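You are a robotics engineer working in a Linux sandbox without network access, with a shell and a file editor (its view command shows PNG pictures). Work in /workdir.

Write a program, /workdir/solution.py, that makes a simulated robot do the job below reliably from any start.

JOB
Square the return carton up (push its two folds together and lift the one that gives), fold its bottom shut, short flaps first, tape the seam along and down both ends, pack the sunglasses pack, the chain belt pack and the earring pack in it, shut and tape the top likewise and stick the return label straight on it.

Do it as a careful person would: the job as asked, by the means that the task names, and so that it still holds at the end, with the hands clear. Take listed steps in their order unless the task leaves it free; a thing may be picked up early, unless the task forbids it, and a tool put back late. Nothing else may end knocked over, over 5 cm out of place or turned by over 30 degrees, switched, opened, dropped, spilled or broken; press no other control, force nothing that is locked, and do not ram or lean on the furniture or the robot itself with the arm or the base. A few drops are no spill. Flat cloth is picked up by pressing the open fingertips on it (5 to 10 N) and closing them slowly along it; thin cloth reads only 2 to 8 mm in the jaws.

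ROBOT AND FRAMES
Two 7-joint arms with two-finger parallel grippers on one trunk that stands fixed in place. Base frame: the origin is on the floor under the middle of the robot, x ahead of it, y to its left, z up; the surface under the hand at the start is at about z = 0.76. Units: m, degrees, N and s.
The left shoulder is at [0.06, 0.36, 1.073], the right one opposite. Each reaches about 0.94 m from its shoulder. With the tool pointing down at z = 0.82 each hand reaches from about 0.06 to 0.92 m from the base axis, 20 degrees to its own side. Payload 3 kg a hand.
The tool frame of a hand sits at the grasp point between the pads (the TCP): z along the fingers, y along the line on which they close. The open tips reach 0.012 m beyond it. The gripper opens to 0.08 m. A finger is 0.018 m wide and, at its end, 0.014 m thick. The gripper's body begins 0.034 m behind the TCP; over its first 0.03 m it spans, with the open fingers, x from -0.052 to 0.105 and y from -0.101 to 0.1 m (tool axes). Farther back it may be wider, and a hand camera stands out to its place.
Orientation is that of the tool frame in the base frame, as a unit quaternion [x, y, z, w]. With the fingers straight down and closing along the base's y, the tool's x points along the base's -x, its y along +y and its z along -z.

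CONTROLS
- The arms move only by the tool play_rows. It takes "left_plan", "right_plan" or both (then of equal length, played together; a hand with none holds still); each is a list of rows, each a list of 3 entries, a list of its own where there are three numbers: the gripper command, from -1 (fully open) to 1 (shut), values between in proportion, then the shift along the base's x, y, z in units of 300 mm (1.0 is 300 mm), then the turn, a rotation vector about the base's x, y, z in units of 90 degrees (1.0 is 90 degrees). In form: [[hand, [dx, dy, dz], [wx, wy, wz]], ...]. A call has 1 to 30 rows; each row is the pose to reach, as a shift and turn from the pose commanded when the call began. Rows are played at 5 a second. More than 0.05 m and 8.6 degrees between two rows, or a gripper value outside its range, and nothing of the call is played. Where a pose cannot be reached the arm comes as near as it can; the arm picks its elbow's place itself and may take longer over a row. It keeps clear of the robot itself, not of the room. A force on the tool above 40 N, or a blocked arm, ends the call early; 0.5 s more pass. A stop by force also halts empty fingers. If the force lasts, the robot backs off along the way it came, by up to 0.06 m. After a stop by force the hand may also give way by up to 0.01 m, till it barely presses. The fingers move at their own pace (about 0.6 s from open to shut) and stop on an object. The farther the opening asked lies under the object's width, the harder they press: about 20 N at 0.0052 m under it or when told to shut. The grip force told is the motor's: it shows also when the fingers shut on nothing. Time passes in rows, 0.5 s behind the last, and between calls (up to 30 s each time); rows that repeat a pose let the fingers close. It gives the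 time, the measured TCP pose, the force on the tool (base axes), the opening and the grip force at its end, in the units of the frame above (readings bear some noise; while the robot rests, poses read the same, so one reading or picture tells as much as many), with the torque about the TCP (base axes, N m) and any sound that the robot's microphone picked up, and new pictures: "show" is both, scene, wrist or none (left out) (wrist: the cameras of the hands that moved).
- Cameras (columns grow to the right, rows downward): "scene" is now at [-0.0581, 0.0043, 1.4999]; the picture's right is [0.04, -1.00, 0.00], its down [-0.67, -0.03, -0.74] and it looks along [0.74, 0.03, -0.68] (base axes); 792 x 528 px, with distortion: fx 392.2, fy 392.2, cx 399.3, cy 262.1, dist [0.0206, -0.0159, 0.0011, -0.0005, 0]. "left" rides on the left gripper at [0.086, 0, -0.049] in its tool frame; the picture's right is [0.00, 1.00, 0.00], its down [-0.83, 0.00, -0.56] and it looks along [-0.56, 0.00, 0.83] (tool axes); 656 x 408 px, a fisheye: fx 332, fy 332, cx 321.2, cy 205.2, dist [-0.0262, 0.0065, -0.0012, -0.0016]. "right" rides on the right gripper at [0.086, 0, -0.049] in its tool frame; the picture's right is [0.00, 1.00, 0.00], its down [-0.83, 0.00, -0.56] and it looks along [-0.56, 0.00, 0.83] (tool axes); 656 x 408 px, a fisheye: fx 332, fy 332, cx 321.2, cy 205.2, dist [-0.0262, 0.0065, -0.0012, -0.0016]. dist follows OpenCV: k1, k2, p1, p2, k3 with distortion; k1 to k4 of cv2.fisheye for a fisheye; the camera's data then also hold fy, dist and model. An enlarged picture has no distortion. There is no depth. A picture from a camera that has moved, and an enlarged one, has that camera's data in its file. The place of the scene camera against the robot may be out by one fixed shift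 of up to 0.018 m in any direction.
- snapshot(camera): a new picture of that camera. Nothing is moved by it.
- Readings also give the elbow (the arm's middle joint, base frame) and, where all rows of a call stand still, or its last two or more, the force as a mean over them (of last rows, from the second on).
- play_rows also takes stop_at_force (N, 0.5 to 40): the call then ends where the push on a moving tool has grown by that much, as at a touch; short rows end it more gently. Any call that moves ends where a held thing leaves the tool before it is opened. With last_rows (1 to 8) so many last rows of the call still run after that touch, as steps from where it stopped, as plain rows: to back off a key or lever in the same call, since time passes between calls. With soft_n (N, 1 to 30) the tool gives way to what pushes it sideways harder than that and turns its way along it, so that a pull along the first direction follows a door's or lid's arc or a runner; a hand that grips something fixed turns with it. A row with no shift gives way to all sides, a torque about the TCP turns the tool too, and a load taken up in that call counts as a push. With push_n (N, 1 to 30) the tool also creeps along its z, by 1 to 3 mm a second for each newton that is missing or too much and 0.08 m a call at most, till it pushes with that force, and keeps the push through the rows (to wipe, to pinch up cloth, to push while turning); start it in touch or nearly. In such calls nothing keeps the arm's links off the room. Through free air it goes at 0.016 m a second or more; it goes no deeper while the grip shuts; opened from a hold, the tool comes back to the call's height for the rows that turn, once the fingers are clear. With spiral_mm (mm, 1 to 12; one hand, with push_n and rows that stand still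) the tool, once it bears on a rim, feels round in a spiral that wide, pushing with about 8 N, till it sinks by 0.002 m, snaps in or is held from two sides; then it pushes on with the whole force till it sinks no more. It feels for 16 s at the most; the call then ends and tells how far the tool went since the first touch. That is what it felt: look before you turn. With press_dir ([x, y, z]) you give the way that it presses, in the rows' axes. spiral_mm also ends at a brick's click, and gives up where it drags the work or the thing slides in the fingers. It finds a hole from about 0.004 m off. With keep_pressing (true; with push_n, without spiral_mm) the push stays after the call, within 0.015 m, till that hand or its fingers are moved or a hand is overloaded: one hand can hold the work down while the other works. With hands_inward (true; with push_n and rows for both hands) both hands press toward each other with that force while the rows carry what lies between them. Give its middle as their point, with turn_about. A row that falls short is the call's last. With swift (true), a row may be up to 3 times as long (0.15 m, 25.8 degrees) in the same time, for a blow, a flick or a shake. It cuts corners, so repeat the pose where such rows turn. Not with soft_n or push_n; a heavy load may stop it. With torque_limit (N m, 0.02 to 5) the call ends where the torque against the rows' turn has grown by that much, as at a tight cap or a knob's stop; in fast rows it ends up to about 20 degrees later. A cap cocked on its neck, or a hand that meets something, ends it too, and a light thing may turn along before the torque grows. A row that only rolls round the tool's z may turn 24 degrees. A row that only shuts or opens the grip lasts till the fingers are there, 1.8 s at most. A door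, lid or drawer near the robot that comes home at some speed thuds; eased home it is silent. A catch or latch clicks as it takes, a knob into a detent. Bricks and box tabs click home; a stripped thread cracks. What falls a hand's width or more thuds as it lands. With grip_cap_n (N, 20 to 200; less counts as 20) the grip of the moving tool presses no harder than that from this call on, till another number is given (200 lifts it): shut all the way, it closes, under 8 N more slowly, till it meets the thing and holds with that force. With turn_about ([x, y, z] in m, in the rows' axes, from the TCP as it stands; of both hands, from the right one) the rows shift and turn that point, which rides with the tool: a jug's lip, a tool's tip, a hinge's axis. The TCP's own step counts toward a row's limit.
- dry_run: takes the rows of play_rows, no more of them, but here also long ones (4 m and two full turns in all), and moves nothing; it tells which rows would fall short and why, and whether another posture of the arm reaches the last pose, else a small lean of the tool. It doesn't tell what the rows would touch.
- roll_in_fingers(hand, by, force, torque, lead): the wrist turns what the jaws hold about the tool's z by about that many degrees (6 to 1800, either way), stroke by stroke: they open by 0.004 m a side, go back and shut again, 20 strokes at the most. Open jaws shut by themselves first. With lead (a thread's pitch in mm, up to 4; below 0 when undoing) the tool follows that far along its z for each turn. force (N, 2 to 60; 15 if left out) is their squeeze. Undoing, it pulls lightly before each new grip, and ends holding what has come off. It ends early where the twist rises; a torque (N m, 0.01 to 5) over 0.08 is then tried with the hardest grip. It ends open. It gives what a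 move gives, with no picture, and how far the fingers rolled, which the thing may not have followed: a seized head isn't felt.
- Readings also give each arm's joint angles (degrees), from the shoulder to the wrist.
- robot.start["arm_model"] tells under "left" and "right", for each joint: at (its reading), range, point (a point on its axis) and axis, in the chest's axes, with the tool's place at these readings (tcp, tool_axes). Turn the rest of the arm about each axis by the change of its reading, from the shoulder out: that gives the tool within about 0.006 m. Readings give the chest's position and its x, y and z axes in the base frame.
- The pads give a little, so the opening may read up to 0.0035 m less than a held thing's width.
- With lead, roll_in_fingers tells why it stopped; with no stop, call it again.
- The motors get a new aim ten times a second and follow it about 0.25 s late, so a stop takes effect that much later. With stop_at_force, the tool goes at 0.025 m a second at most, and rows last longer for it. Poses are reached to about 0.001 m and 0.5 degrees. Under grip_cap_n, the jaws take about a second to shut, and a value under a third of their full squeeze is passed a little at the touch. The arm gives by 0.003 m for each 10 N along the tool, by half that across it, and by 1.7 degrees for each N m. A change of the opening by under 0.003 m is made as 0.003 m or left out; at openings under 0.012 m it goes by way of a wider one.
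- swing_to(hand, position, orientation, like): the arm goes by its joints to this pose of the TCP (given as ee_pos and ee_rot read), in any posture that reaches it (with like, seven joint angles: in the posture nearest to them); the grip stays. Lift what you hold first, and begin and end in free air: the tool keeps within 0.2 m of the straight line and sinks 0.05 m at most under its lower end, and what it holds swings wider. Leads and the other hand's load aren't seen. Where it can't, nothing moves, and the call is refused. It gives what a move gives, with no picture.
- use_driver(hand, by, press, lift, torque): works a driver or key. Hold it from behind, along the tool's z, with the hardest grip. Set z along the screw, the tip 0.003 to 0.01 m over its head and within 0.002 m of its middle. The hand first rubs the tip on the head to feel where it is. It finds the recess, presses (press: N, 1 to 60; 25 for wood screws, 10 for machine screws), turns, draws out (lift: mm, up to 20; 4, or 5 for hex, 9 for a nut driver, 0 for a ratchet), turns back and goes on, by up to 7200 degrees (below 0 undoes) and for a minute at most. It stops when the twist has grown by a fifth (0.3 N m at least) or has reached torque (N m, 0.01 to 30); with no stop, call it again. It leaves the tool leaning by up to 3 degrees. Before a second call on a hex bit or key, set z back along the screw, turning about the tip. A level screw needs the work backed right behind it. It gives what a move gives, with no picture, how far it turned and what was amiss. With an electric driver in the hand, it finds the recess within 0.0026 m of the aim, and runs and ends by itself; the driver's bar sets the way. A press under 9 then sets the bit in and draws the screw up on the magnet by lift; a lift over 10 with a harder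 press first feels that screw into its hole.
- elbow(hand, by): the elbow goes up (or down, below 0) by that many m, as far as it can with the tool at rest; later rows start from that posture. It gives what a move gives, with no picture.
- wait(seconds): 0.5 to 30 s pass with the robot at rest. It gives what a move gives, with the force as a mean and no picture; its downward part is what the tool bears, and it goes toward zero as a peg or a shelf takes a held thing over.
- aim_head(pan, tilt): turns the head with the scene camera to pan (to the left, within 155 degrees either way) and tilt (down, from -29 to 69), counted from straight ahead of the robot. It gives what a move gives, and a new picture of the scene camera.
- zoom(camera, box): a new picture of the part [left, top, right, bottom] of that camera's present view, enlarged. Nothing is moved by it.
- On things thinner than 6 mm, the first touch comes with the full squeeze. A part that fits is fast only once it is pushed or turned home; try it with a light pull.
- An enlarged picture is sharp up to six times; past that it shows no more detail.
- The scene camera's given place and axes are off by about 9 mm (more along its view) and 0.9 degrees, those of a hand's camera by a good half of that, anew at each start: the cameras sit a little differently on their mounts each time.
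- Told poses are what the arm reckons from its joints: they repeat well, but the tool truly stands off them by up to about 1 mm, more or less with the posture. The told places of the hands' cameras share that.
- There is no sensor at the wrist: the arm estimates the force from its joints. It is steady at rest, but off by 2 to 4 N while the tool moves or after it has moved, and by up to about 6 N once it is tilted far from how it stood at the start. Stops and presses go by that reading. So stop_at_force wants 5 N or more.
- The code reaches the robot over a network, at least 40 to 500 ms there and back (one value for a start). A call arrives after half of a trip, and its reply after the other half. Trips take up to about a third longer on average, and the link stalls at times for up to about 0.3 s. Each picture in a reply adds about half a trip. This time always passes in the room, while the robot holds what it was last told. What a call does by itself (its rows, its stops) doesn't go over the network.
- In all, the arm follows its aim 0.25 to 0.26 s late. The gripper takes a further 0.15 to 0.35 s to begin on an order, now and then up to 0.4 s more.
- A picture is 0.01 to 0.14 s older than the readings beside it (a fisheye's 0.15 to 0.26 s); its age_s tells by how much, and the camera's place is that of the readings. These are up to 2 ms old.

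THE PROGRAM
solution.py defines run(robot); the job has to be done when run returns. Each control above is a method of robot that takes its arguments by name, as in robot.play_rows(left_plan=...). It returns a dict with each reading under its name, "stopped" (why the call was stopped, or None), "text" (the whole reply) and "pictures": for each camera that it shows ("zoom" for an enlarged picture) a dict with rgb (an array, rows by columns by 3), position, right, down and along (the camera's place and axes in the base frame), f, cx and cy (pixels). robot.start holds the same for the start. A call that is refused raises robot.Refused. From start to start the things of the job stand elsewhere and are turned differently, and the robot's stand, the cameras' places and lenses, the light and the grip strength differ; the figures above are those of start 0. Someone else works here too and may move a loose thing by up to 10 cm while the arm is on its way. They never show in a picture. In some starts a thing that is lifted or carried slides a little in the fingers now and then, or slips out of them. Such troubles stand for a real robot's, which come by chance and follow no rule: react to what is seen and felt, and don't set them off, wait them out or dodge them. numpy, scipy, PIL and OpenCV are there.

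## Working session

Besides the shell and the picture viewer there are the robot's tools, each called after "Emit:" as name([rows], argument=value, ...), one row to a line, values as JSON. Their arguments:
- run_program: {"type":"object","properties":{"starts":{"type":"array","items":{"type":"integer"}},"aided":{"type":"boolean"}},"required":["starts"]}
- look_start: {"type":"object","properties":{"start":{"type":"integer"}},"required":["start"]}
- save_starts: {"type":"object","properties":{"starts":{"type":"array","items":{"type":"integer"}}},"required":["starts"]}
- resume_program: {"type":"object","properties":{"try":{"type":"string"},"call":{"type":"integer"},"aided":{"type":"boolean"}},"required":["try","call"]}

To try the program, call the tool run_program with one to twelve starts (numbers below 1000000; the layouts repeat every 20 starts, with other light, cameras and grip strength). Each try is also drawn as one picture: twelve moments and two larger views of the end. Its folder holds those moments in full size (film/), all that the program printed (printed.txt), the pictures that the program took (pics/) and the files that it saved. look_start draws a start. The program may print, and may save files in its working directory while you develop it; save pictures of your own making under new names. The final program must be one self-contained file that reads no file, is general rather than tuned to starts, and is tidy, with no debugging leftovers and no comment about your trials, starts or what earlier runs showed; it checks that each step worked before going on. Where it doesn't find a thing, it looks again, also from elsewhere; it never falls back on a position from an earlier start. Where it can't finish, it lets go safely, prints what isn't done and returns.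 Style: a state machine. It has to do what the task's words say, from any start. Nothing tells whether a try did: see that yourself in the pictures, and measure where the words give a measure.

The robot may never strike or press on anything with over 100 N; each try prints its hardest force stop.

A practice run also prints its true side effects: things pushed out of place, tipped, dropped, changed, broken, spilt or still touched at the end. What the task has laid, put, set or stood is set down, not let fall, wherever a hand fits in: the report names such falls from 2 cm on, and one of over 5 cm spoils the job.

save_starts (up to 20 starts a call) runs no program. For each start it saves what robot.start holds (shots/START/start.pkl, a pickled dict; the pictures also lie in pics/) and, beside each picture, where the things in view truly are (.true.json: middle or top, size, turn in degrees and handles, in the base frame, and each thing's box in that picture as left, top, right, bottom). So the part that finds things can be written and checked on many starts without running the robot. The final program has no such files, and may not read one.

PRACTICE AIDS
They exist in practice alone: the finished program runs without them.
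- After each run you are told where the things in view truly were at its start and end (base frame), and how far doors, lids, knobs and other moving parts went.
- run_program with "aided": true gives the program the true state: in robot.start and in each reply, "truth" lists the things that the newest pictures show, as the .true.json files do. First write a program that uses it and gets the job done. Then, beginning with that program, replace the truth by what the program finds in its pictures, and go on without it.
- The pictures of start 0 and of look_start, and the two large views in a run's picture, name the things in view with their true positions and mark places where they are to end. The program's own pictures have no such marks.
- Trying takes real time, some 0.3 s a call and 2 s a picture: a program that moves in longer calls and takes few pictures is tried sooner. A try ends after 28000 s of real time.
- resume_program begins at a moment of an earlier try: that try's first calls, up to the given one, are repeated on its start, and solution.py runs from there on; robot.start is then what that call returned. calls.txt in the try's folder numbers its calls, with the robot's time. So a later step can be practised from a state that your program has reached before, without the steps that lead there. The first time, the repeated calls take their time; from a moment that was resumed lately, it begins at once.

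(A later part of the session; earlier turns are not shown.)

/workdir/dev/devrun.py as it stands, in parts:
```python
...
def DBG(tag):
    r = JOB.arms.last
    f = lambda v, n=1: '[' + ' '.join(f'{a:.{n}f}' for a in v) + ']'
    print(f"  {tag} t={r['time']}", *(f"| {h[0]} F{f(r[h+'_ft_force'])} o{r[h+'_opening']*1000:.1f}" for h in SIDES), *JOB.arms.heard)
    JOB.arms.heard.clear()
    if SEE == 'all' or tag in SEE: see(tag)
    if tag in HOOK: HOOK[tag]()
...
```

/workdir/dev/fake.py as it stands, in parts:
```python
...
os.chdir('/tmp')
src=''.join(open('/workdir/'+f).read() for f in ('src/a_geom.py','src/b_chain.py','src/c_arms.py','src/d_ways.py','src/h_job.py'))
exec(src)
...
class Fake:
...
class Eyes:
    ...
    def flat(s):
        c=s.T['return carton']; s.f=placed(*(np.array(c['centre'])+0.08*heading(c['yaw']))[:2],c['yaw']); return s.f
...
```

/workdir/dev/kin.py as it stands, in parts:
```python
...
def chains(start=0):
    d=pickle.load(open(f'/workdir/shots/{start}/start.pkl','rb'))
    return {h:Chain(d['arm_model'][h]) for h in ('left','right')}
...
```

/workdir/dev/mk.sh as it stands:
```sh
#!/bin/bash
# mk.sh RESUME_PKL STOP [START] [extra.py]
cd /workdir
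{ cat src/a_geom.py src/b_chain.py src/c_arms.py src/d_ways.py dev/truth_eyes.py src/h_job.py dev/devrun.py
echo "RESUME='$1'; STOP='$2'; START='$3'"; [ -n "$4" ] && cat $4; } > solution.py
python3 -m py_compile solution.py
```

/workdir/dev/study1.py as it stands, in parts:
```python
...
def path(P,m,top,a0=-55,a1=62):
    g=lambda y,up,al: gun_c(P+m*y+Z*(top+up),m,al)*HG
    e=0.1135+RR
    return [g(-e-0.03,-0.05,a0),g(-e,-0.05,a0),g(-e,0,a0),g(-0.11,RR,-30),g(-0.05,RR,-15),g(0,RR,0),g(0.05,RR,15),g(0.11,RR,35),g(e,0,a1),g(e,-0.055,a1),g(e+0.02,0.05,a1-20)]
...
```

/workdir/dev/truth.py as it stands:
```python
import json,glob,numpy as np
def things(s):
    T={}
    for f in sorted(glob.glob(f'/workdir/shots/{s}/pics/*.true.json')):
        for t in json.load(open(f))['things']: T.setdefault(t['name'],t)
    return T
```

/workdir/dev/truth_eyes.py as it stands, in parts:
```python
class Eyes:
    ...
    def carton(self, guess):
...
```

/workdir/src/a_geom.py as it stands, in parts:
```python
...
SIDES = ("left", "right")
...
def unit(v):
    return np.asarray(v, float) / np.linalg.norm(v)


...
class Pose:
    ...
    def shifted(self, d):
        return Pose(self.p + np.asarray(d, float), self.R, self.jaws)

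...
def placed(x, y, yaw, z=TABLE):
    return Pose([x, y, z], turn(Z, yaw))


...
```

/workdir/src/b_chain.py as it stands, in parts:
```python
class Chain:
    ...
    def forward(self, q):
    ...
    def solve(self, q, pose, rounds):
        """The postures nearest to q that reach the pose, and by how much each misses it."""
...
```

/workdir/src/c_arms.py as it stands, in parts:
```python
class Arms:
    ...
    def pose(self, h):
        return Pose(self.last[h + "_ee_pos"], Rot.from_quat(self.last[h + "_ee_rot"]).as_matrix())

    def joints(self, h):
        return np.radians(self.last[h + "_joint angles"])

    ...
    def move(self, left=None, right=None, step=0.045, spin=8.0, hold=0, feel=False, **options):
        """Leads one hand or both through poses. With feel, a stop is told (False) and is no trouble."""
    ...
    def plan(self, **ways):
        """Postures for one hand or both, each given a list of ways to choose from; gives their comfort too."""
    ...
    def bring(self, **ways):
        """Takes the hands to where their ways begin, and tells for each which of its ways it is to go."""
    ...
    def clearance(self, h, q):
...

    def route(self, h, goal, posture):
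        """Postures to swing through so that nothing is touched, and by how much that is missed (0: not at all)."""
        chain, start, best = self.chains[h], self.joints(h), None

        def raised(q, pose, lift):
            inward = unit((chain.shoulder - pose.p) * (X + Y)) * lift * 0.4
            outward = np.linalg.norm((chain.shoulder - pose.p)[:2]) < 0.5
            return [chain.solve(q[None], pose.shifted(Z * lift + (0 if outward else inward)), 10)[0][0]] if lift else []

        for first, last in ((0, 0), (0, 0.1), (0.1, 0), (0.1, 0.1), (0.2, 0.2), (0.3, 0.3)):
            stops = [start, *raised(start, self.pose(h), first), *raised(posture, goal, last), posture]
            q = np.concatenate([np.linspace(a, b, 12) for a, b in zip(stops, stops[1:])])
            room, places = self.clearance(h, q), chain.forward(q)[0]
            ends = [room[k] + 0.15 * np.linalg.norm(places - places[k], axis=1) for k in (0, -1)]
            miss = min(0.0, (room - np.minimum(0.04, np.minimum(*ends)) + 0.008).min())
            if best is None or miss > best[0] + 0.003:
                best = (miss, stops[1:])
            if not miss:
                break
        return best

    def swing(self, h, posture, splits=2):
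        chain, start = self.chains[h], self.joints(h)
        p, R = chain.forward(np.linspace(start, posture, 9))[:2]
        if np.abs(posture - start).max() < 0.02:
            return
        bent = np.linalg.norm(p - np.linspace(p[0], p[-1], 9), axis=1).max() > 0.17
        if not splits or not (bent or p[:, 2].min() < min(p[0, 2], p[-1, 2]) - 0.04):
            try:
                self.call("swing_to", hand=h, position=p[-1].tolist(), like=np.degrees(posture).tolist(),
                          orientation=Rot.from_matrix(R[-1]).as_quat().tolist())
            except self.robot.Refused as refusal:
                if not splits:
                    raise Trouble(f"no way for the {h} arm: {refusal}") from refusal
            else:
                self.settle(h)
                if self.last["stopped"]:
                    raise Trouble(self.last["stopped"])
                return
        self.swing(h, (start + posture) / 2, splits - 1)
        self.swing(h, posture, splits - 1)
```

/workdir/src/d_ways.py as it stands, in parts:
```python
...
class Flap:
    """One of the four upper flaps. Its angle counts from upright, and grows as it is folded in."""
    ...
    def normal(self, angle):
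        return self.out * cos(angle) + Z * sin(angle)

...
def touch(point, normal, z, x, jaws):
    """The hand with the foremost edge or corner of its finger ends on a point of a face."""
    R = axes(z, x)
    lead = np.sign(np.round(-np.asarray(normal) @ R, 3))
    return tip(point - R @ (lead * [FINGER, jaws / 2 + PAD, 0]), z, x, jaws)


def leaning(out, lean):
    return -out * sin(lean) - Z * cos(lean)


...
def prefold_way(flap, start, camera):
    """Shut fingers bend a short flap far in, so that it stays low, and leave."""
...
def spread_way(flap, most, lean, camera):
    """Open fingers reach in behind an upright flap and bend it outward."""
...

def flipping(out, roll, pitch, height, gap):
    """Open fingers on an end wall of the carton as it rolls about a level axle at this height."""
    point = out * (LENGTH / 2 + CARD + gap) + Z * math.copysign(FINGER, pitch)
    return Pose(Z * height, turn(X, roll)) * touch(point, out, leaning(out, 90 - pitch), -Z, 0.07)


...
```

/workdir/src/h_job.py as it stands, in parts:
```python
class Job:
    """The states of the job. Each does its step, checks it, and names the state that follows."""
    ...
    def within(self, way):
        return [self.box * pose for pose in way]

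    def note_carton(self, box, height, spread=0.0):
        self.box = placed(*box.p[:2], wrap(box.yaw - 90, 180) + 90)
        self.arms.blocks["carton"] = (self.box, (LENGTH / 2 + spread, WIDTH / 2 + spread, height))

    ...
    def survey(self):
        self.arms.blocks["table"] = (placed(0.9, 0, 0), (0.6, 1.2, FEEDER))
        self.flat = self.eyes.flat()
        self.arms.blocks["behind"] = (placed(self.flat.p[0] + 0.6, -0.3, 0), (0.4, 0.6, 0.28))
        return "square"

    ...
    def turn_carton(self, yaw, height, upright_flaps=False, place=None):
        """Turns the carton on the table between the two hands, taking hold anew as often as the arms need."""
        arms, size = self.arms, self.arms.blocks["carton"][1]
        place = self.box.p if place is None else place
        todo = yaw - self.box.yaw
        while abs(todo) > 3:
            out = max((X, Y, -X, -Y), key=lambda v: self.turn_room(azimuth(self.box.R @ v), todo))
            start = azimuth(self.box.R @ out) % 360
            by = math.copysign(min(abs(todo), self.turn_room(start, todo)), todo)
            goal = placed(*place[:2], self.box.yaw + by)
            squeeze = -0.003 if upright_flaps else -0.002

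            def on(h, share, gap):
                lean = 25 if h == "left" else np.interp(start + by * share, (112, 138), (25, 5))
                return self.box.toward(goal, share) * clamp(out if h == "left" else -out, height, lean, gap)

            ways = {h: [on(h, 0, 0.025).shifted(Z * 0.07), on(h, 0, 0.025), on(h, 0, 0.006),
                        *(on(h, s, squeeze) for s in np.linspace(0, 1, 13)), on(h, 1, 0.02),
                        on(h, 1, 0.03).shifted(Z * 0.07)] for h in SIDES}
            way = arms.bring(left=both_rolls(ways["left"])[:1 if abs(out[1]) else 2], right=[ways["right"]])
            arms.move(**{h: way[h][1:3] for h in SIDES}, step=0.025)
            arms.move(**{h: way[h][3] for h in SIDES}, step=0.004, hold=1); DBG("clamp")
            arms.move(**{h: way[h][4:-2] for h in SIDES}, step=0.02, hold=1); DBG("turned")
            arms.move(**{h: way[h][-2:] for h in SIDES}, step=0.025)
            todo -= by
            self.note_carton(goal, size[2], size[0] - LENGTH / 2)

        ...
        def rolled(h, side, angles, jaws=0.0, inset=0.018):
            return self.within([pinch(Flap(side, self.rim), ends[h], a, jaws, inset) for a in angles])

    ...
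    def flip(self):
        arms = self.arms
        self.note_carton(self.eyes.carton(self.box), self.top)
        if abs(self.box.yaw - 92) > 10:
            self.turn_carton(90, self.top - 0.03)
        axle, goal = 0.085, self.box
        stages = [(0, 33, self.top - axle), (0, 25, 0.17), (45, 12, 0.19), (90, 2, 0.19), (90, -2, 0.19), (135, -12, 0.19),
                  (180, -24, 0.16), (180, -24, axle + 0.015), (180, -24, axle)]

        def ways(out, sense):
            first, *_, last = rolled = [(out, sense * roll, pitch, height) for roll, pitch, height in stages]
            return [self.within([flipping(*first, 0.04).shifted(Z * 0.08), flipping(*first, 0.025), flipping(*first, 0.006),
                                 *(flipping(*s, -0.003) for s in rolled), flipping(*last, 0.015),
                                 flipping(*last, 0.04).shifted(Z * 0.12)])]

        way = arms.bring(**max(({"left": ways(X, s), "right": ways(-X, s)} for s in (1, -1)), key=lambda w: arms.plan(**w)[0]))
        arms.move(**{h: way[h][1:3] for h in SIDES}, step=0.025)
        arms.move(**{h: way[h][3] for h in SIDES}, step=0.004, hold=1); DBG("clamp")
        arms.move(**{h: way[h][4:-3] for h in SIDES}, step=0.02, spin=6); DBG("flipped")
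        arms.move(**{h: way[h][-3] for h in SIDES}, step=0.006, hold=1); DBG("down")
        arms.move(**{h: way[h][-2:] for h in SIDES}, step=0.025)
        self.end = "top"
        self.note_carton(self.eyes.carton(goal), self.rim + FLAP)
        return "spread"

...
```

View /tmp/m.png

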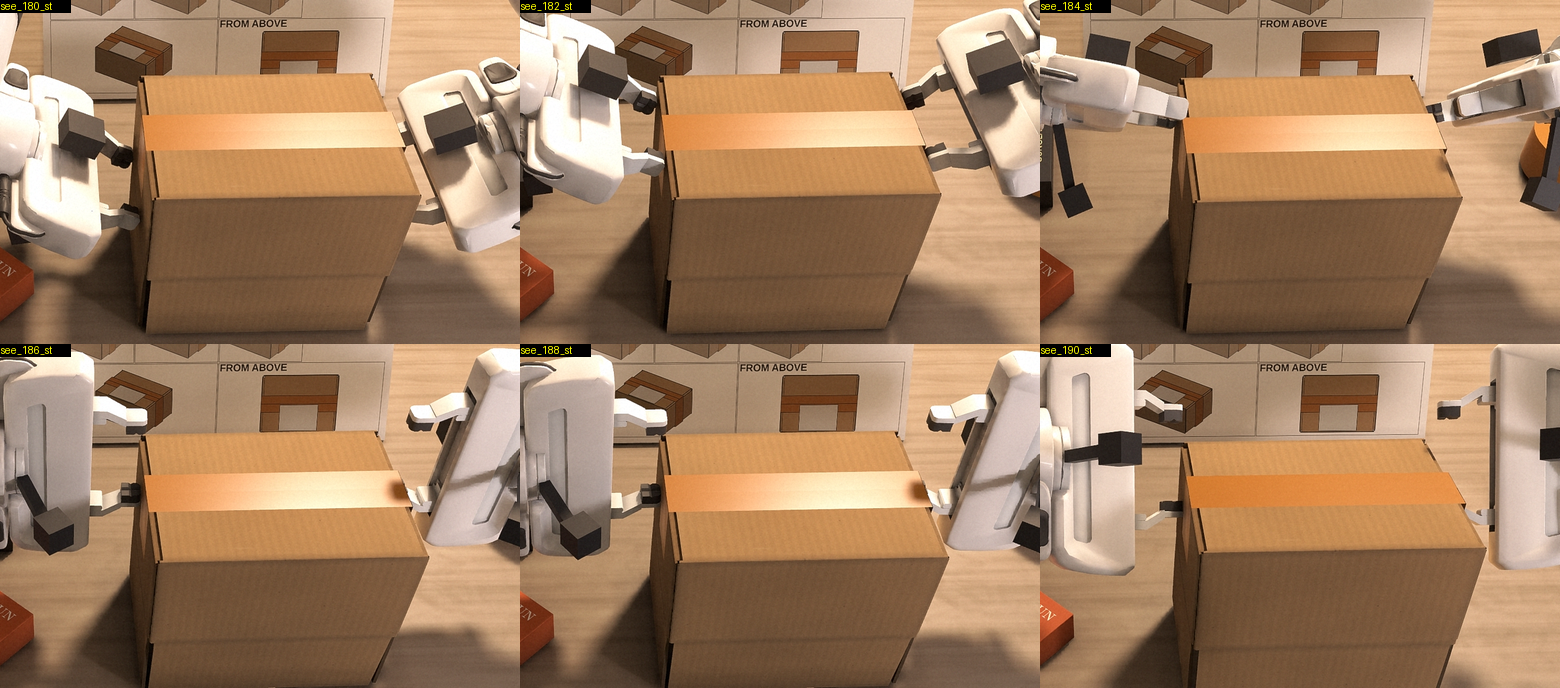

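```bash
cd /workdir; cat > /tmp/x.py <<'E'
def exp(self):
    arms = self.arms
    self.note_carton(self.eyes.carton(self.box), self.top)
    self.turn_carton(90, self.top - 0.03)
    self.note_carton(self.eyes.carton(self.box), self.top)
    for roll, sgn in ((0, 1), (180, -1)):
        def P(out, pitch, h, gap): return self.box * flipping(out, roll, sgn * pitch, h, gap)
        outs = dict(zip(SIDES, (X, -X)))
        arms.bring(**{h: [[P(o, 20, 0.15, 0.04).shifted(Z * 0.08), P(o, 20, 0.15, 0.02), P(o, 5, 0.15, 0.02)]] for h, o in outs.items()})
        arms.move(**{h: P(o, 20, 0.15, 0.02) for h, o in outs.items()})
        for pitch in (30, 22, 16, 10, 4):
            arms.move(**{h: P(o, pitch, 0.145, 0.008) for h, o in outs.items()}, step=0.02)
            arms.move(**{h: P(o, pitch, 0.145, -0.003) for h, o in outs.items()}, step=0.004, hold=1)
            arms.move(**{h: P(o, pitch, 0.165, -0.003) for h, o in outs.items()}, step=0.006, hold=1)
            DBG(f'roll {roll} pitch {pitch}'); self.eyes.carton(self.box)
            arms.move(**{h: P(o, pitch, 0.145, -0.003) for h, o in outs.items()}, step=0.006, hold=1)
            arms.move(**{h: P(o, pitch, 0.145, 0.008) for h, o in outs.items()}, step=0.006)
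        arms.move(**{h: P(o, 20, 0.15, 0.04).shifted(Z * 0.08) for h, o in outs.items()})
Job.exp = exp
E
dev/mk.sh /workdir/runs/033_start4/state_160.pkl label exp /tmp/x.py
```

```text
(no output)
```

Emit:
resume_program(try="runs/033_start4", call=160, aided=true)

```text
start 4: the program ran to its end; ended at 522 s after 83 calls; force stops 0; side effects: none; picture: runs/036_start4/film.png
truly, at the start (base frame, m): return carton middle [0.576, -0.169, 0.762], turned -93.0 degrees; sunglasses pack middle [0.717, 0.073, 0.78], turned -89.0 degrees; return carton inside top [0.531, -0.167, 0.843], turned -93.0 degrees; chain belt pack middle [0.533, 0.075, 0.778], turned 137.0 degrees; earring pack middle [0.537, 0.192, 0.774], turned -92.0 degrees; return label middle [0.673, 0.253, 0.835], turned -119.0 degrees; return carton back wall middle [0.567, -0.329, 0.771], turned to 178.0 degrees (shut 90.0, open 0.0); return carton back top flap middle [0.659, -0.334, 0.771], turned to 0.0 degrees (shut 90.0, open 0.0); return carton back bottom flap middle [0.476, -0.324, 0.771], turned to 0.0 degrees (shut 90.0, open 0.0); return carton right bottom flap middle [0.478, -0.354, 0.765], turned to -0.0 degrees (shut 90.0, open 0.0); return carton front top flap middle [0.667, -0.174, 0.762], turned to 0.0 degrees (shut 90.0, open 0.0); return carton left wall middle [0.577, -0.139, 0.768], turned to 2.0 degrees (shut 90.0, open 0.0); blue tape gun middle [0.654, -0.563, 0.789], turned 19.0 degrees; return carton front bottom flap middle [0.484, -0.164, 0.762], turned to 0.0 degrees (shut 90.0, open 0.0); return carton left top flap middle [0.664, -0.144, 0.768], turned to 0.0 degrees (shut 90.0, open 0.0); return carton left bottom flap middle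 [0.49, -0.135, 0.768], turned to 0.0 degrees (shut 90.0, open 0.0)
truly, at the end (base frame, m): return carton middle [0.632, -0.193, 0.891], turned 90.0 degrees; sunglasses pack middle [0.717, 0.073, 0.78], turned -89.0 degrees; return carton inside top [0.55, -0.194, 0.936], turned 90.0 degrees; chain belt pack middle [0.533, 0.075, 0.778], turned 137.0 degrees; earring pack middle [0.537, 0.192, 0.774], turned -92.0 degrees; return label middle [0.673, 0.253, 0.835], turned -119.0 degrees; return carton right bottom flap middle [0.549, -0.122, 0.938], turned to 89.7 degrees (shut 90.0, open 0.0); return carton left bottom flap middle [0.55, -0.265, 0.938], turned to 89.7 degrees (shut 90.0, open 0.0); return carton right wall middle [0.549, -0.082, 0.891], turned to 89.8 degrees (shut 90.0, open 0.0); return carton left wall middle [0.55, -0.306, 0.891], turned to 89.8 degrees (shut 90.0, open 0.0); return carton back bottom flap middle [0.508, -0.194, 0.942], turned to 90.0 degrees (shut 90.0, open 0.0); return carton front bottom flap middle [0.591, -0.194, 0.942], turned to 90.0 degrees (shut 90.0, open 0.0); return carton right top flap middle [0.549, -0.082, 0.804], turned to -0.0 degrees (shut 90.0, open 0.0); return carton left top flap middle [0.55, -0.306, 0.804], turned to -0.0 degrees (shut 90.0, open 0.0); return carton back wall middle [0.468, -0.194, 0.891], turned to 90.2 degrees (shut 90.0, open 0.0); return carton back top flap middle [0.468, -0.194, 0.8], turned to 0.1 degrees (shut 90.0, open 0.0)
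truly, parts that move: return carton back wall turns from 90 (shut) to 0 (open) degrees: 178 at the start, 90.2 to 178 on the way, 90.2 at the end; return carton back top flap turns from 90 (shut) to 0 (open) degrees: 0 at the start, 0 to 0.1 on the way, 0.1 at the end; return carton back bottom flap turns from 90 (shut) to 0 (open) degrees: 0 at the start, 0 to 90.2 on the way, 90 at the end; return carton right bottom flap turns from 90 (shut) to 0 (open) degrees: -0 at the start, -0 to 89.9 on the way, 89.7 at the end; return carton front top flap turns from 90 (shut) to 0 (open) degrees: 0 at the start, 0 to 1.5 on the way, 1.4 at the end; return carton left wall turns from 90 (shut) to 0 (open) degrees: 2 at the start, 2 to 89.8 on the way, 89.8 at the end; return carton front bottom flap turns from 90 (shut) to 0 (open) degrees: 0 at the start, 0 to 90.2 on the way, 90 at the end; return carton left top flap turns from 90 (shut) to 0 (open) degrees: 0 at the start, 0 to 0 on the way, -0 at the end
== exp call 160 t=378.8 rt=0
    carton [ 0.565 -0.194  0.891] 112.0 90 off [4. 4.] 0.0 BW=90 Bb=90 Bt=0 Fb=90 Ft=1 LW=90 Lb=90 Lt=-0 RW=90 Rb=90 Rt=-0
  clamp t=398.1 | l F[-0.6 5.2 0.3] o69.9 | r F[1.0 -4.2 0.6] o69.9
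  turned t=401.7 | l F[-0.7 6.1 -0.6] o69.9 | r F[-0.9 -4.7 1.4] o69.9
    carton [ 0.548 -0.194  0.891] 90.0 90 off [-17.   1.] 0.0 BW=90 Bb=90 Bt=0 Fb=90 Ft=1 LW=90 Lb=90 Lt=-0 RW=90 Rb=90 Rt=-0
  roll 0 pitch 30 t=420.1 | l F[-0.4 7.9 0.7] o69.9 | r F[-0.3 -6.6 -0.8] o69.9
    carton [ 0.548 -0.194  0.891] 90.0 90 off [0. 0.] 0.0 BW=90 Bb=90 Bt=0 Fb=90 Ft=1 LW=90 Lb=90 Lt=-0 RW=90 Rb=90 Rt=-0
  roll 0 pitch 22 t=429.0 | l F[0.0 7.5 -0.5] o69.9 | r F[-2.0 -7.7 -0.7] o69.9
    carton [ 0.548 -0.194  0.891] 90.0 90 off [0. 0.] 0.0 BW=90 Bb=90 Bt=0 Fb=90 Ft=1 LW=90 Lb=90 Lt=-0 RW=90 Rb=90 Rt=-0
  roll 0 pitch 16 t=437.7 | l F[0.9 5.5 1.1] o69.9 | r F[-0.3 -6.4 -0.4] o69.9
    carton [ 0.548 -0.193  0.911] 90.0 90 off [0. 1.] 0.0 BW=90 Bb=90 Bt=0 Fb=90 Ft=1 LW=90 Lb=90 Lt=-0 RW=90 Rb=90 Rt=-0
  roll 0 pitch 10 t=446.6 | l F[-0.5 6.3 0.0] o70.1 | r F[-0.4 -6.2 -0.4] o69.9
    carton [ 0.549 -0.194  0.911] 90.0 90 off [1. 0.] 0.0 BW=90 Bb=90 Bt=0 Fb=90 Ft=1 LW=90 Lb=90 Lt=-0 RW=90 Rb=90 Rt=-0
  roll 0 pitch 4 t=455.4 | l F[-2.4 6.3 0.6] o70.3 | r F[-1.7 -7.5 -1.2] o69.9
    carton [ 0.549 -0.194  0.911] 90.0 90 off [1. 0.] 0.0 BW=90 Bb=90 Bt=0 Fb=90 Ft=2 LW=90 Lb=90 Lt=-0 RW=90 Rb=90 Rt=-0
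  roll 180 pitch 30 t=480.8 | l F[2.6 7.3 2.9] o69.9 | r F[-1.7 -6.4 0.6] o69.9
    carton [ 0.549 -0.194  0.891] 90.0 90 off [1. 0.] 0.0 BW=90 Bb=90 Bt=0 Fb=90 Ft=1 LW=90 Lb=90 Lt=-0 RW=90 Rb=90 Rt=-0
  roll 180 pitch 22 t=489.6 | l F[-1.4 6.9 1.3] o69.9 | r F[-0.6 -6.5 0.6] o69.9
    carton [ 0.549 -0.193  0.891] 90.0 90 off [1. 1.] 0.0 BW=90 Bb=90 Bt=0 Fb=90 Ft=1 LW=90 Lb=90 Lt=-0 RW=90 Rb=90 Rt=-0
  roll 180 pitch 16 t=498.5 | l F[2.0 5.3 1.5] o69.8 | r F[-1.3 -5.6 -1.2] o70.1
    carton [ 0.549 -0.194  0.911] 90.0 90 off [1. 0.] 0.0 BW=90 Bb=90 Bt=-0 Fb=90 Ft=1 LW=90 Lb=90 Lt=-0 RW=90 Rb=90 Rt=-0
  roll 180 pitch 10 t=507.2 | l F[-0.8 8.9 -1.2] o69.8 | r F[-0.5 -8.1 -1.1] o69.9
    carton [ 0.55  -0.194  0.911] 90.0 90 off [2. 0.] 0.0 BW=90 Bb=90 Bt=0 Fb=90 Ft=1 LW=90 Lb=90 Lt=-0 RW=90 Rb=90 Rt=-0
  roll 180 pitch 4 t=516.0 | l F[0.4 8.2 2.6] o69.8 | r F[-0.9 -8.3 -1.0] o69.9
    carton [ 0.55  -0.194  0.911] 90.0 90 off [2. 0.] 0.0 BW=90 Bb=90 Bt=0 Fb=90 Ft=1 LW=90 Lb=90 Lt=-0 RW=90 Rb=90 Rt=-0
```

```bash
cd /workdir
python3 - <<'E'
import re
p='src/h_job.py'; s=open(p).read()
a=s.index("        axle, goal = 0.085, self.box"); b=s.index("        arms.move(**{h: way[h][1:3] for h in SIDES}, step=0.025)", a)
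s=s[:a]+'''            self.note_carton(self.eyes.carton(self.box), self.top)
        axle, goal = 0.08, self.box
        stages = [(0, 15, self.top - axle), (0, 15, 0.17), (45, 10, 0.19), (90, 2, 0.19), (90, -2, 0.19), (135, -10, 0.19),
                  (180, -15, 0.16), (180, -15, axle + 0.015), (180, -15, axle)]

        def ways(out, jaws, rolled):
            def at(stage, gap):
                return flipping(out, *stage, gap, jaws)

            return [self.within([at(rolled[0], 0.04).shifted(Z * 0.08), at(rolled[0], 0.025), at(rolled[0], 0.006),
                                 *(at(s, -0.0035) for s in rolled), at(rolled[-1], 0.015),
                                 at(rolled[-1], 0.03).shifted(Z * 0.12)])]

        way = arms.bring(left=ways(X, 0, [(180, -15, s[2]) for s in stages]),
                         right=[ways(-X, 0.07, [(sense * s[0], *s[1:]) for s in stages])[0] for sense in (1, -1)])
'''+s[b:]
open(p,'w').write(s)
p='src/d_ways.py'; s=open(p).read()
s=s.replace("def flipping(out, roll, pitch, height, gap):\n    \"\"\"Open fingers on","def flipping(out, roll, pitch, height, gap, jaws):\n    \"\"\"The finger ends on")
s=s.replace("touch(point, out, leaning(out, 90 - pitch), -Z, 0.07)","touch(point, out, leaning(out, 90 - pitch), -Z, jaws)")
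open(p,'w').write(s)
E
cat dev/fake.py; export OMP_NUM_THREADS=1; python3 dev/fake.py 2>&1 | cut -c1-260
```

```text
"""kinematic dry run of the whole job on a layout"""
import sys,pickle,os,time
sys.path.insert(0,'/workdir/dev')
from truth import things
os.chdir('/tmp')
src=''.join(open('/workdir/'+f).read() for f in ('src/a_geom.py','src/b_chain.py','src/c_arms.py','src/d_ways.py','src/h_job.py'))
exec(src)
def DBG(tag): pass
class Fake:
    class Refused(Exception): pass
    def __init__(s,n):
        s.start=pickle.load(open(f'/workdir/shots/{n}/start.pkl','rb')); s.r=dict(s.start); s.r['text']=''
        s.C={h:Chain(s.start['arm_model'][h],np.array([0,0,1.073])) for h in SIDES}
        s.q={h:np.radians(s.start[h+'_joint angles']) for h in SIDES}; s.t=0; s.low=(99,''); s.n=0; s.cmd={}
        s.out()
        for h in SIDES: s.cmd[h]=s.pose(h)
        s.start={**s.start,**s.r}
    def pose(s,h):
        p,R=s.C[h].forward(s.q[h][None])[:2]; return Pose(p[0],R[0])
    def out(s):
        s.r=dict(s.r); s.n+=1
        for h in SIDES:
            P=s.pose(h); s.r[h+'_ee_pos']=P.p; s.r[h+'_ee_rot']=Rot.from_matrix(P.R).as_quat(); s.r[h+'_joint angles']=np.degrees(s.q[h])
        s.r['time']=s.t
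        return s.r
    def check(s):
        for h in SIDES:
            c=s.C[h].comfort(s.q[h][None])[0]; s.low=min(s.low,(c.min(),h[0]+'J64stb'[c.argmin()]))
        b=[s.C[h].balls(s.q[h][None]) for h in SIDES]
        s.low=min(s.low,(10+400*s.C['left'].room(*b,slice(2,None),slice(2,None))[0],'arms'))
    def play_rows(s,left_plan=None,right_plan=None,**k):
        plans={h:p for h,p in zip(SIDES,(left_plan,right_plan)) if p}; c0=dict(s.cmd)
        for i in range(len(next(iter(plans.values())))):
            for h,p in plans.items():
                s.cmd[h]=Pose(c0[h].p+0.3*np.array(p[i][1]),Rot.from_rotvec(np.array(p[i][2])*math.pi/2).as_matrix()@c0[h].R)
                s.q[h]=s.C[h].solve(s.q[h][None],s.cmd[h],3)[0][0]
            s.check(); s.t+=0.2
        s.t+=0.9
        return s.out()
    def swing_to(s,hand,position,orientation,like):
        s.t+=1.5+np.abs(np.radians(like)-s.q[hand]).max()/0.9
        s.q[hand]=np.radians(like); s.cmd[hand]=s.pose(hand); return s.out()
class Eyes:
    def __init__(s,arms): s.T=things(N)
    def flat(s):
        c=s.T['return carton']; s.f=placed(*(np.array(c['centre'])+0.08*heading(c['yaw']))[:2],c['yaw']); return s.f
    def carton(s,guess): return guess
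    def flaps(s): return dict(left=-48,right=-48,near=-36,far=-36)
    def gun(s):
        g=s.T.get('blue tape gun') or dict(centre=s.f.p+[0.06,-0.31,0],yaw=12); return placed(*g['centre'][:2],g['yaw'],TABLE+GUN_HEIGHT)
    def pack(s,name):
        p=s.T[name+' pack']; return placed(*p['centre'][:2],p['yaw']+90)
    def label(s):
        p=s.T['return label']; return placed(*p['centre'][:2],p['yaw']+90,TABLE+FEEDER)
_route=Arms.route
def one(n):
    global N; N=n; R=Fake(n); job=Job(R); state='survey'; o=[]; import builtins,io,contextlib
    misses=[]
    def route(self,h,goal,posture):
        r=_route(self,h,goal,posture); misses.append(r[0]); return r
    Arms.route=route
    buf=io.StringIO(); t0=time.time()
    with contextlib.redirect_stdout(buf):
      while state:
        R.low=(99,''); s0=state; misses.clear()
        try: state=getattr(job,state)()
        except Trouble as e: o.append(f'{s0} FAIL {e}'); break
        if R.low[0]<int(os.environ.get('LOW',12)) or min(misses,default=0)<-0.01: o.append(f'{s0}{job.end[0]} {R.low[0]:.0f}{R.low[1]}'+(f' m{min(misses)*100:.0f}' if min(misses,default=0)<-0.01 else ''))
    return f'{n:2d} t={R.t:.0f} n={R.n} cpu={time.time()-t0:.0f} '+' | '.join(o)+' '+buf.getvalue().replace('\n',';').replace('pack ','')
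if __name__=='__main__':
    import multiprocessing as mp
    with mp.Pool(2) as p:
        for l in p.imap(one,[int(a) for a in sys.argv[1:]] or range(20)): print(l,flush=True)
 0 t=835 n=339 cpu=14 tapeb 20r6 m-21 | spreadt 6arms m-3 | tapet 15lJ m-3 sunglasses left 23;chain belt right 39;earring left 33;
 1 t=827 n=339 cpu=14 tapeb 19r6 m-17 | tapet -4rb m-3 | tapet -4rb sunglasses left 40;chain belt left 40;earring left 37;
 2 t=883 n=367 cpu=13 packt 30l6 m-2 | tapet 13r6 m-3 sunglasses left 29;chain belt left 41;earring left 35;
 3 t=853 n=351 cpu=13 squareb 10l6 | fold_shortb 24r6 m-3 | tapeb 6l6 | tapeb 7lJ | tapet 11rJ sunglasses right 38;chain belt right 32;earring right 42;
 4 t=847 n=347 cpu=13 tapeb 8lJ | spreadt 11arms m-4 | packt 30r6 m-2 | tapet 12lb m-1 sunglasses right 30;chain belt right 38;earring right 33;
 5 t=820 n=337 cpu=15 squareb 10l6 | fold_longb 19arms m-2 | tapeb 8l6 | spreadt 11arms | tapet 11l6 sunglasses left 43;chain belt right 40;earring right 35;
 6 t=859 n=359 cpu=13 tapeb 7l6 m-3 | tapeb 5lJ | spreadt 16arms m-4 | tapet 5l6 | tapet 12l6 sunglasses right 40;chain belt left 32;earring right 38;
 7 t=873 n=360 cpu=12 spreadt 10arms m-3 | tapet 16lJ m-3 sunglasses left 25;chain belt right 49;earring left 31;
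 8 t=803 n=335 cpu=10 tapeb 7l6 | tapeb 8lb | spreadt 15arms m-3 | tapet 5l6 | tapet 10l6 sunglasses right 41;chain belt right 37;earring right 42;
 9 t=854 n=358 cpu=10 tapeb 17l6 m-7 | spreadt 11arms | tapet 6l6 sunglasses left 36;chain belt right 43;earring right 35;
10 t=837 n=345 cpu=10 tapet 15lJ m-3 sunglasses left 24;chain belt right 41;earring right 35;
11 t=841 n=345 cpu=10 packt 31r6 m-2 | tapet 16lJ m-2 | tapet 11l6 sunglasses right 31;chain belt right 36;earring right 40;
12 t=865 n=357 cpu=10 tapeb 6rb | tapeb 6rb | tapet 16lJ m-16 sunglasses left 32;chain belt left 47;earring left 34;
13 t=860 n=357 cpu=10 tapeb 19l6 m-6 | spreadt 12arms | tapet 8r6 m-2 | tapet 8r6 sunglasses left 39;chain belt right 43;earring right 44;
14 t=848 n=346 cpu=11 tapeb 6rb m-15 | tapeb 6rb | tapet 16lJ m-3 sunglasses left 29;chain belt right 47;earring left 34;
15 t=841 n=341 cpu=11 tapeb -5rb | tapeb -5rb | tapet 16r6 m-2 sunglasses left 34;chain belt left 43;earring left 34;
16 t=882 n=363 cpu=15 tapeb 16l6 m-3 | spreadt 12arms | packt 35r6 m-1 | packt 32l6 m-3 | tapet 16l6 m-1 sunglasses right 35;chain belt left 38;earring left 32;
17 t=836 n=340 cpu=15 tapeb 19l6 m-3 | spreadt 11arms | packt 31r6 m-2 | tapet 15lJ m-3 sunglasses right 31;chain belt right 38;earring right 33;
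18 t=842 n=345 cpu=12 packt 35r6 m-1 | tapet 16lJ m-2 | tapet 11l6 sunglasses right 35;chain belt right 37;earring right 35;
19 t=850 n=348 cpu=12 tapeb 15l6 m-3 | spreadt 14arms m-2 | tapet 15l6 m-3 sunglasses right 36;chain belt right 35;earring right 44;
```

```bash
cd /workdir; echo "SEE=('flipped','spread','in','released','pack','both','taped')" > /tmp/x.py; dev/mk.sh /workdir/runs/033_start4/state_160.pkl label "" /tmp/x.py
```

```text
(no output)
```

Emit:
resume_program(try="runs/033_start4", call=160, aided=true)

```text
start 4: the program ran to its end; ended at 468 s after 41 calls; force stops 0; side effects: none; picture: runs/037_start4/film.png
truly, at the start (base frame, m): return carton middle [0.576, -0.169, 0.762], turned -93.0 degrees; sunglasses pack middle [0.717, 0.073, 0.78], turned -89.0 degrees; return carton inside top [0.531, -0.167, 0.843], turned -93.0 degrees; chain belt pack middle [0.533, 0.075, 0.778], turned 137.0 degrees; earring pack middle [0.537, 0.192, 0.774], turned -92.0 degrees; return label middle [0.673, 0.253, 0.835], turned -119.0 degrees; return carton back wall middle [0.567, -0.329, 0.771], turned to 178.0 degrees (shut 90.0, open 0.0); return carton back top flap middle [0.659, -0.334, 0.771], turned to 0.0 degrees (shut 90.0, open 0.0); return carton back bottom flap middle [0.476, -0.324, 0.771], turned to 0.0 degrees (shut 90.0, open 0.0); return carton right bottom flap middle [0.478, -0.354, 0.765], turned to -0.0 degrees (shut 90.0, open 0.0); return carton front top flap middle [0.667, -0.174, 0.762], turned to 0.0 degrees (shut 90.0, open 0.0); return carton left wall middle [0.577, -0.139, 0.768], turned to 2.0 degrees (shut 90.0, open 0.0); blue tape gun middle [0.654, -0.563, 0.789], turned 19.0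 degrees; return carton front bottom flap middle [0.484, -0.164, 0.762], turned to 0.0 degrees (shut 90.0, open 0.0); return carton left top flap middle [0.664, -0.144, 0.768], turned to 0.0 degrees (shut 90.0, open 0.0); return carton left bottom flap middle [0.49, -0.135, 0.768], turned to 0.0 degrees (shut 90.0, open 0.0)
truly, at the end (base frame, m): return carton middle [0.474, -0.19, 0.812], turned 90.0 degrees; sunglasses pack middle [0.717, 0.073, 0.78], turned -89.0 degrees; chain belt pack middle [0.533, 0.075, 0.778], turned 137.0 degrees; earring pack middle [0.537, 0.192, 0.774], turned -92.0 degrees; return label middle [0.673, 0.253, 0.835], turned -119.0 degrees; return carton back top flap middle [0.638, -0.19, 0.904], turned to 0.0 degrees (shut 90.0, open 0.0); return carton front top flap middle [0.475, -0.19, 0.904], turned to 1.2 degrees (shut 90.0, open 0.0); return carton right top flap middle [0.557, -0.048, 0.886], turned to -48.2 degrees (shut 90.0, open 0.0); return carton left top flap middle [0.556, -0.332, 0.887], turned to -47.7 degrees (shut 90.0, open 0.0); return carton back wall middle [0.638, -0.19, 0.812], turned to 90.2 degrees (shut 90.0, open 0.0); return carton right wall middle [0.557, -0.078, 0.812], turned to 89.8 degrees (shut 90.0, open 0.0); return carton left wall middle [0.556, -0.302, 0.812], turned to 89.8 degrees (shut 90.0, open 0.0); return carton back bottom flap middle [0.597, -0.19, 0.762], turned to 90.1 degrees (shut 90.0, open 0.0); return carton right bottom flap middle [0.557, -0.119, 0.766], turned to 89.8 degrees (shut 90.0, open 0.0); return carton left bottom flap middle [0.556, -0.261, 0.766], turned to 89.8 degrees (shut 90.0, open 0.0); return carton front bottom flap middle [0.515, -0.19, 0.762],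 turned to 90.1 degrees (shut 90.0, open 0.0)
truly, parts that move: return carton back wall turns from 90 (shut) to 0 (open) degrees: 178 at the start, 90.2 to 178 on the way, 90.2 at the end; return carton back top flap turns from 90 (shut) to 0 (open) degrees: 0 at the start, 0 to 0.1 on the way, 0 at the end; return carton back bottom flap turns from 90 (shut) to 0 (open) degrees: 0 at the start, 0 to 90.2 on the way, 90.1 at the end; return carton right bottom flap turns from 90 (shut) to 0 (open) degrees: -0 at the start, -0 to 89.9 on the way, 89.8 at the end; return carton front top flap turns from 90 (shut) to 0 (open) degrees: 0 at the start, 0 to 1.4 on the way, 1.2 at the end; return carton left wall turns from 90 (shut) to 0 (open) degrees: 2 at the start, 2 to 89.8 on the way, 89.8 at the end; return carton front bottom flap turns from 90 (shut) to 0 (open) degrees: 0 at the start, 0 to 90.2 on the way, 90.1 at the end; return carton left top flap turns from 90 (shut) to 0 (open) degrees: 0 at the start, -90.5 to 1.4 on the way, -47.7 at the end
== flip call 160 t=378.8 rt=0
    carton [ 0.565 -0.194  0.891] 112.0 90 off [4. 4.] 0.0 BW=90 Bb=90 Bt=0 Fb=90 Ft=1 LW=90 Lb=90 Lt=-0 RW=90 Rb=90 Rt=-0
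  clamp t=398.2 | l F[-1.2 5.6 1.2] o69.9 | r F[0.2 -4.7 0.1] o69.9
  turned t=401.7 | l F[-0.2 5.9 -1.3] o69.9 | r F[-1.2 -4.5 1.8] o69.9
    carton [ 0.554 -0.194  0.891] 90.0 90 off [-11.   1.] 0.0 BW=90 Bb=90 Bt=0 Fb=90 Ft=1 LW=90 Lb=90 Lt=-0 RW=90 Rb=90 Rt=-0
  clamp t=419.8 | l F[1.6 8.2 2.2] o0.0 | r F[-0.4 -9.8 -1.0] o69.9
  flipped t=429.9 | l F[-1.8 9.5 0.8] o0.0 | r F[0.6 -7.3 3.2] o70.5
      front [ 5. 71. 62.] yaw -1 tilt 81 Bb=90 Fb=90 LW=90 Lb=90 Rb=90
  down t=432.6 | l F[-1.2 9.2 0.1] o0.0 | r F[-0.5 -8.9 3.1] o70.5
    carton [ 0.557 -0.191  0.812] 90.0 90 off [2. 3.] 0.0 BW=90 Bb=90 Bt=0 Fb=90 Ft=1 LW=90 Lb=90 Lt=1 RW=90 Rb=90 Rt=-0
== spread call 185 t=434.7 rt=77
  spread t=457.7 | l F[-0.9 1.8 3.9] o60.5 | r F[-0.5 -1.8 6.2] o59.8
      front [ 1. 82. 52.] yaw 0 tilt 90 Bb=90 Fb=90 LW=90 Lb=90 Lt=-90 Rb=90 Rt=-92
    carton [ 0.556 -0.19   0.812] 90.0 90 off [-1.  1.] 0.0 BW=90 Bb=90 Bt=0 Fb=90 Ft=1 LW=90 Lb=90 Lt=-48 RW=90 Rb=90 Rt=-48
Traceback (most recent call last):
  File "solution.py", line 896, in f
    r = getattr(self.r, k)(**kw)
Refused: it found no way there; nothing moved

The above exception was the direct cause of the following exception:

Traceback (most recent call last):
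  File "solution.py", line 369, in swing
    self.swing(h, (start + posture) / 2, splits - 1)
    ~~~~~~~~~~^^^^^^^^^^^^^^^^^^^^^^^^^^^^^^^^^^^^^^
  File "solution.py", line 369, in swing
    self.swing(h, (start + posture) / 2, splits - 1)
    ~~~~~~~~~~^^^^^^^^^^^^^^^^^^^^^^^^^^^^^^^^^^^^^^
  File "solution.py", line 363, in swing
    raise Trouble(f"no way for the {h} arm: {refusal}") from refusal
<run_path>.Trouble: no way for the left arm: it found no way there; nothing moved
  failed t=466.4 | l F[-0.8 0.8 -1.0] o60.5 | r F[0.5 -0.6 0.2] o60.1
```

```bash
cd /workdir
python3 - <<'E'
p='src/c_arms.py'; s=open(p).read()
a=s.index("    def route(self"); b=s.index("    def swing(self")
s=s[:a]+'''    def route(self, h, goal, posture):
        """Postures to swing through so that nothing is touched, and by how much that is missed (0: not at all)."""
        chain, start = self.chains[h], self.joints(h)

        def raised(q, pose, lift):
            inward = unit((chain.shoulder - pose.p) * (X + Y)) * lift * 0.4
            outward = np.linalg.norm((chain.shoulder - pose.p)[:2]) < 0.5
            return [chain.solve(q[None], pose.shifted(Z * lift + (0 if outward else inward)), 10)[0][0]] if lift else []

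        def miss(stops):
            q = np.concatenate([np.linspace(a, b, 12) for a, b in zip([start, *stops], [*stops, posture])])
            room, places = self.clearance(h, q), chain.forward(q)[0]
            ends = [room[k] + 0.15 * np.linalg.norm(places - places[k], axis=1) for k in (0, -1)]
            lack = np.minimum(0.0, room - np.minimum(0.04, np.minimum(*ends)) + 0.008)
            return lack.min() + lack.mean()

        stops = max(([*raised(start, self.pose(h), first), *raised(posture, goal, last)]
                     for first, last in ((0, 0), (0, 0.1), (0.1, 0), (0.1, 0.1), (0.2, 0.2), (0.3, 0.3))),
                    key=lambda s: miss(s) - 0.001 * len(s))
        best, chance = miss(stops), np.random.default_rng(0)
        if best < -0.004:
            stops = np.linspace(start, posture, 5)[1:-1] if len(stops) < 2 else np.insert(stops, 1, np.mean(stops, 0), 0)
            for size in np.tile([0.08, 0.2, 0.5], 150):
                step = chance.normal(0, size, (3, 7)) * (chance.random((3, 1)) < 0.6) * (chance.random(7) < 0.5)
                trial = np.clip(stops + step, *(chain.limits + [0.1, -0.1]).T)
                if miss(trial) > best + 0.0005:
                    best, stops = miss(trial), trial
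                if best > -0.002:
                    break
        return best, [*stops, posture]

'''+s[b:]
open(p,'w').write(s)
E
cat dev/study10.py
cat > dev/study14.py <<'E'
import sys; sys.path.insert(0,'/workdir/dev')
from fake import *
import fake
def one(n):
    fake.N=n; R=Fake(n); job=Job(R); job.survey(); job.end='top'; A=job.arms; flat=job.flat
    x, y = flat.p[0] - np.interp(flat.p[0], (0.5, 0.66), (-0.02, 0.045)), flat.p[1] + 0.05
    o=[]
    for yaw in (55,65,75):
        job.note_carton(placed(x,y,yaw),0.19); r=[]
        for out,most,leans in ((X,95,(22,15)),(Y,75,(25,10)),(Y,75,(20,20))):
            flaps = dict(zip(SIDES, (Flap(out, job.rim), Flap(-out, job.rim))))
            ways = {h: [job.within(spread_way(flaps[h], most, lean, camera)) for camera in ((1, -1) if h == "left" and out[0] else (1,))] for h, lean in zip(SIDES, leans)}
            r.append(A.plan(**ways)[0])
        flaps = dict(zip(SIDES, (Flap(X, job.rim), Flap(-X, job.rim))))
        r.append(max(A.plan(**{h: [job.within(prefold_way(flaps[h], -48, c))] for h in SIDES})[0] for c in (Y,-Y)))
        o.append(f'{yaw}: '+' '.join(f'{max(v,-99):3.0f}' for v in r))
    return f'{n:2d} {x:.2f} {y:.2f} '+' | '.join(o)
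import multiprocessing as mp
with mp.Pool(2) as p:
    for l in p.imap(one,range(20)): print(l,flush=True)
E
export OMP_NUM_THREADS=1; python3 dev/study14.py
```

```text
import sys,pickle
sys.path.insert(0,'/workdir/dev')
from truth import things
exec(''.join(open('/workdir/src/'+f).read() for f in ('a_geom.py','b_chain.py','c_arms.py','d_ways.py')))
np.set_printoptions(linewidth=200,suppress=True,precision=2)
def setup(n):
    s=pickle.load(open(f'/workdir/shots/{n}/start.pkl','rb'))
    class R: start=s
    T=things(n); c=T['return carton']
    return Arms(R),placed(*(np.array(c['centre'])+0.08*heading(c['yaw']))[:2],c['yaw']),T
if __name__=='__main__':
  for n in (4,17,3,0):
    A,flat,T=setup(n)
    for yaw in (-95,-115):
        stand=placed(flat.p[0]-0.01,flat.p[1]+0.05,yaw)
        way=squaring_way('left',flat,stand)+[standing_fold('left',stand,130,0.135)]
        f=A.postures('left',both_rolls(way))
        print(n,yaw,len(f))
        if f:
            b=max(f,key=lambda f:f[1]); ch=A.chains['left']; tr=b[3]
            for k in (0,len(tr)//2,-4,-1): print('  ',b[2],np.degrees(tr[k]).round(),ch.comfort(tr[[k]])[0].round(),ch.balls(tr[[k]])[0,4])
 0 0.64 -0.12 55:  26  30  35  -2 | 65:  37  28  23  26 | 75:  30  27   6  34
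 1 0.59 -0.11 55:  27  23  27   7 | 65:  32  24  28  17 | 75:  31  27  31  28
 2 0.60 -0.15 55:  29  26  30  10 | 65:  34  28  31  21 | 75:  30  27  30  32
 3 0.50 -0.17 55:  10  12  15   1 | 65:  15  21  22  10 | 75:  21  21  28  14
 4 0.56 -0.20 55:  21  21  25   8 | 65:  27  25  30  18 | 75:  31  27  31  26
 5 0.54 -0.15 55:  17  14  18   7 | 65:  22  20  24  11 | 75:  28  25  29  21
 6 0.55 -0.23 55:  19  20  28   9 | 65:  25  27  30  18 | 75:  30  27  28  25
 7 0.59 -0.17 55:  26  25  29  10 | 65:  32  27  31  20 | 75:  30  27  29  31
 8 0.53 -0.26 55:  16  25  28  10 | 65:  22  27  31  15 | 75:  28  26  26  23
 9 0.56 -0.17 55:  21  19  23   8 | 65:  26  25  27  15 | 75:  31  27  30  25
10 0.63 -0.16 55:  18  29  37 -99 | 65:  36  27  31  27 | 75:  31  27  20  38
11 0.58 -0.22 55:  24  25  29  11 | 65:  30  27  31  22 | 75:  30  27  28  30
12 0.63 -0.10 55:  32  31  36  12 | 65:  38  29  25  23 | 75:  32  27   9  32
13 0.57 -0.14 55:  24  20  25   5 | 65:  29  23  27  16 | 75:  30  27  31  27
14 0.64 -0.10 55:  31  31  35   4 | 65:  38  28  23  24 | 75:  30  27   4  33
15 0.61 -0.13 55:  30  26  31  10 | 65:  34  28  31  20 | 75:  30  27  32  32
16 0.56 -0.21 55:  20  21  26   8 | 65:  26  26  30  18 | 75:  31  27  30  26
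17 0.60 -0.23 55:  14  28  33  14 | 65:  33  27  31  27 | 75:  30  27  26  35
18 0.58 -0.20 55:  24  23  28   9 | 65:  29  27  31  20 | 75:  30  27  28  29
19 0.58 -0.26 55:  13  27  31  15 | 65:  30  27  31  25 | 75:  31  24  24  33
```

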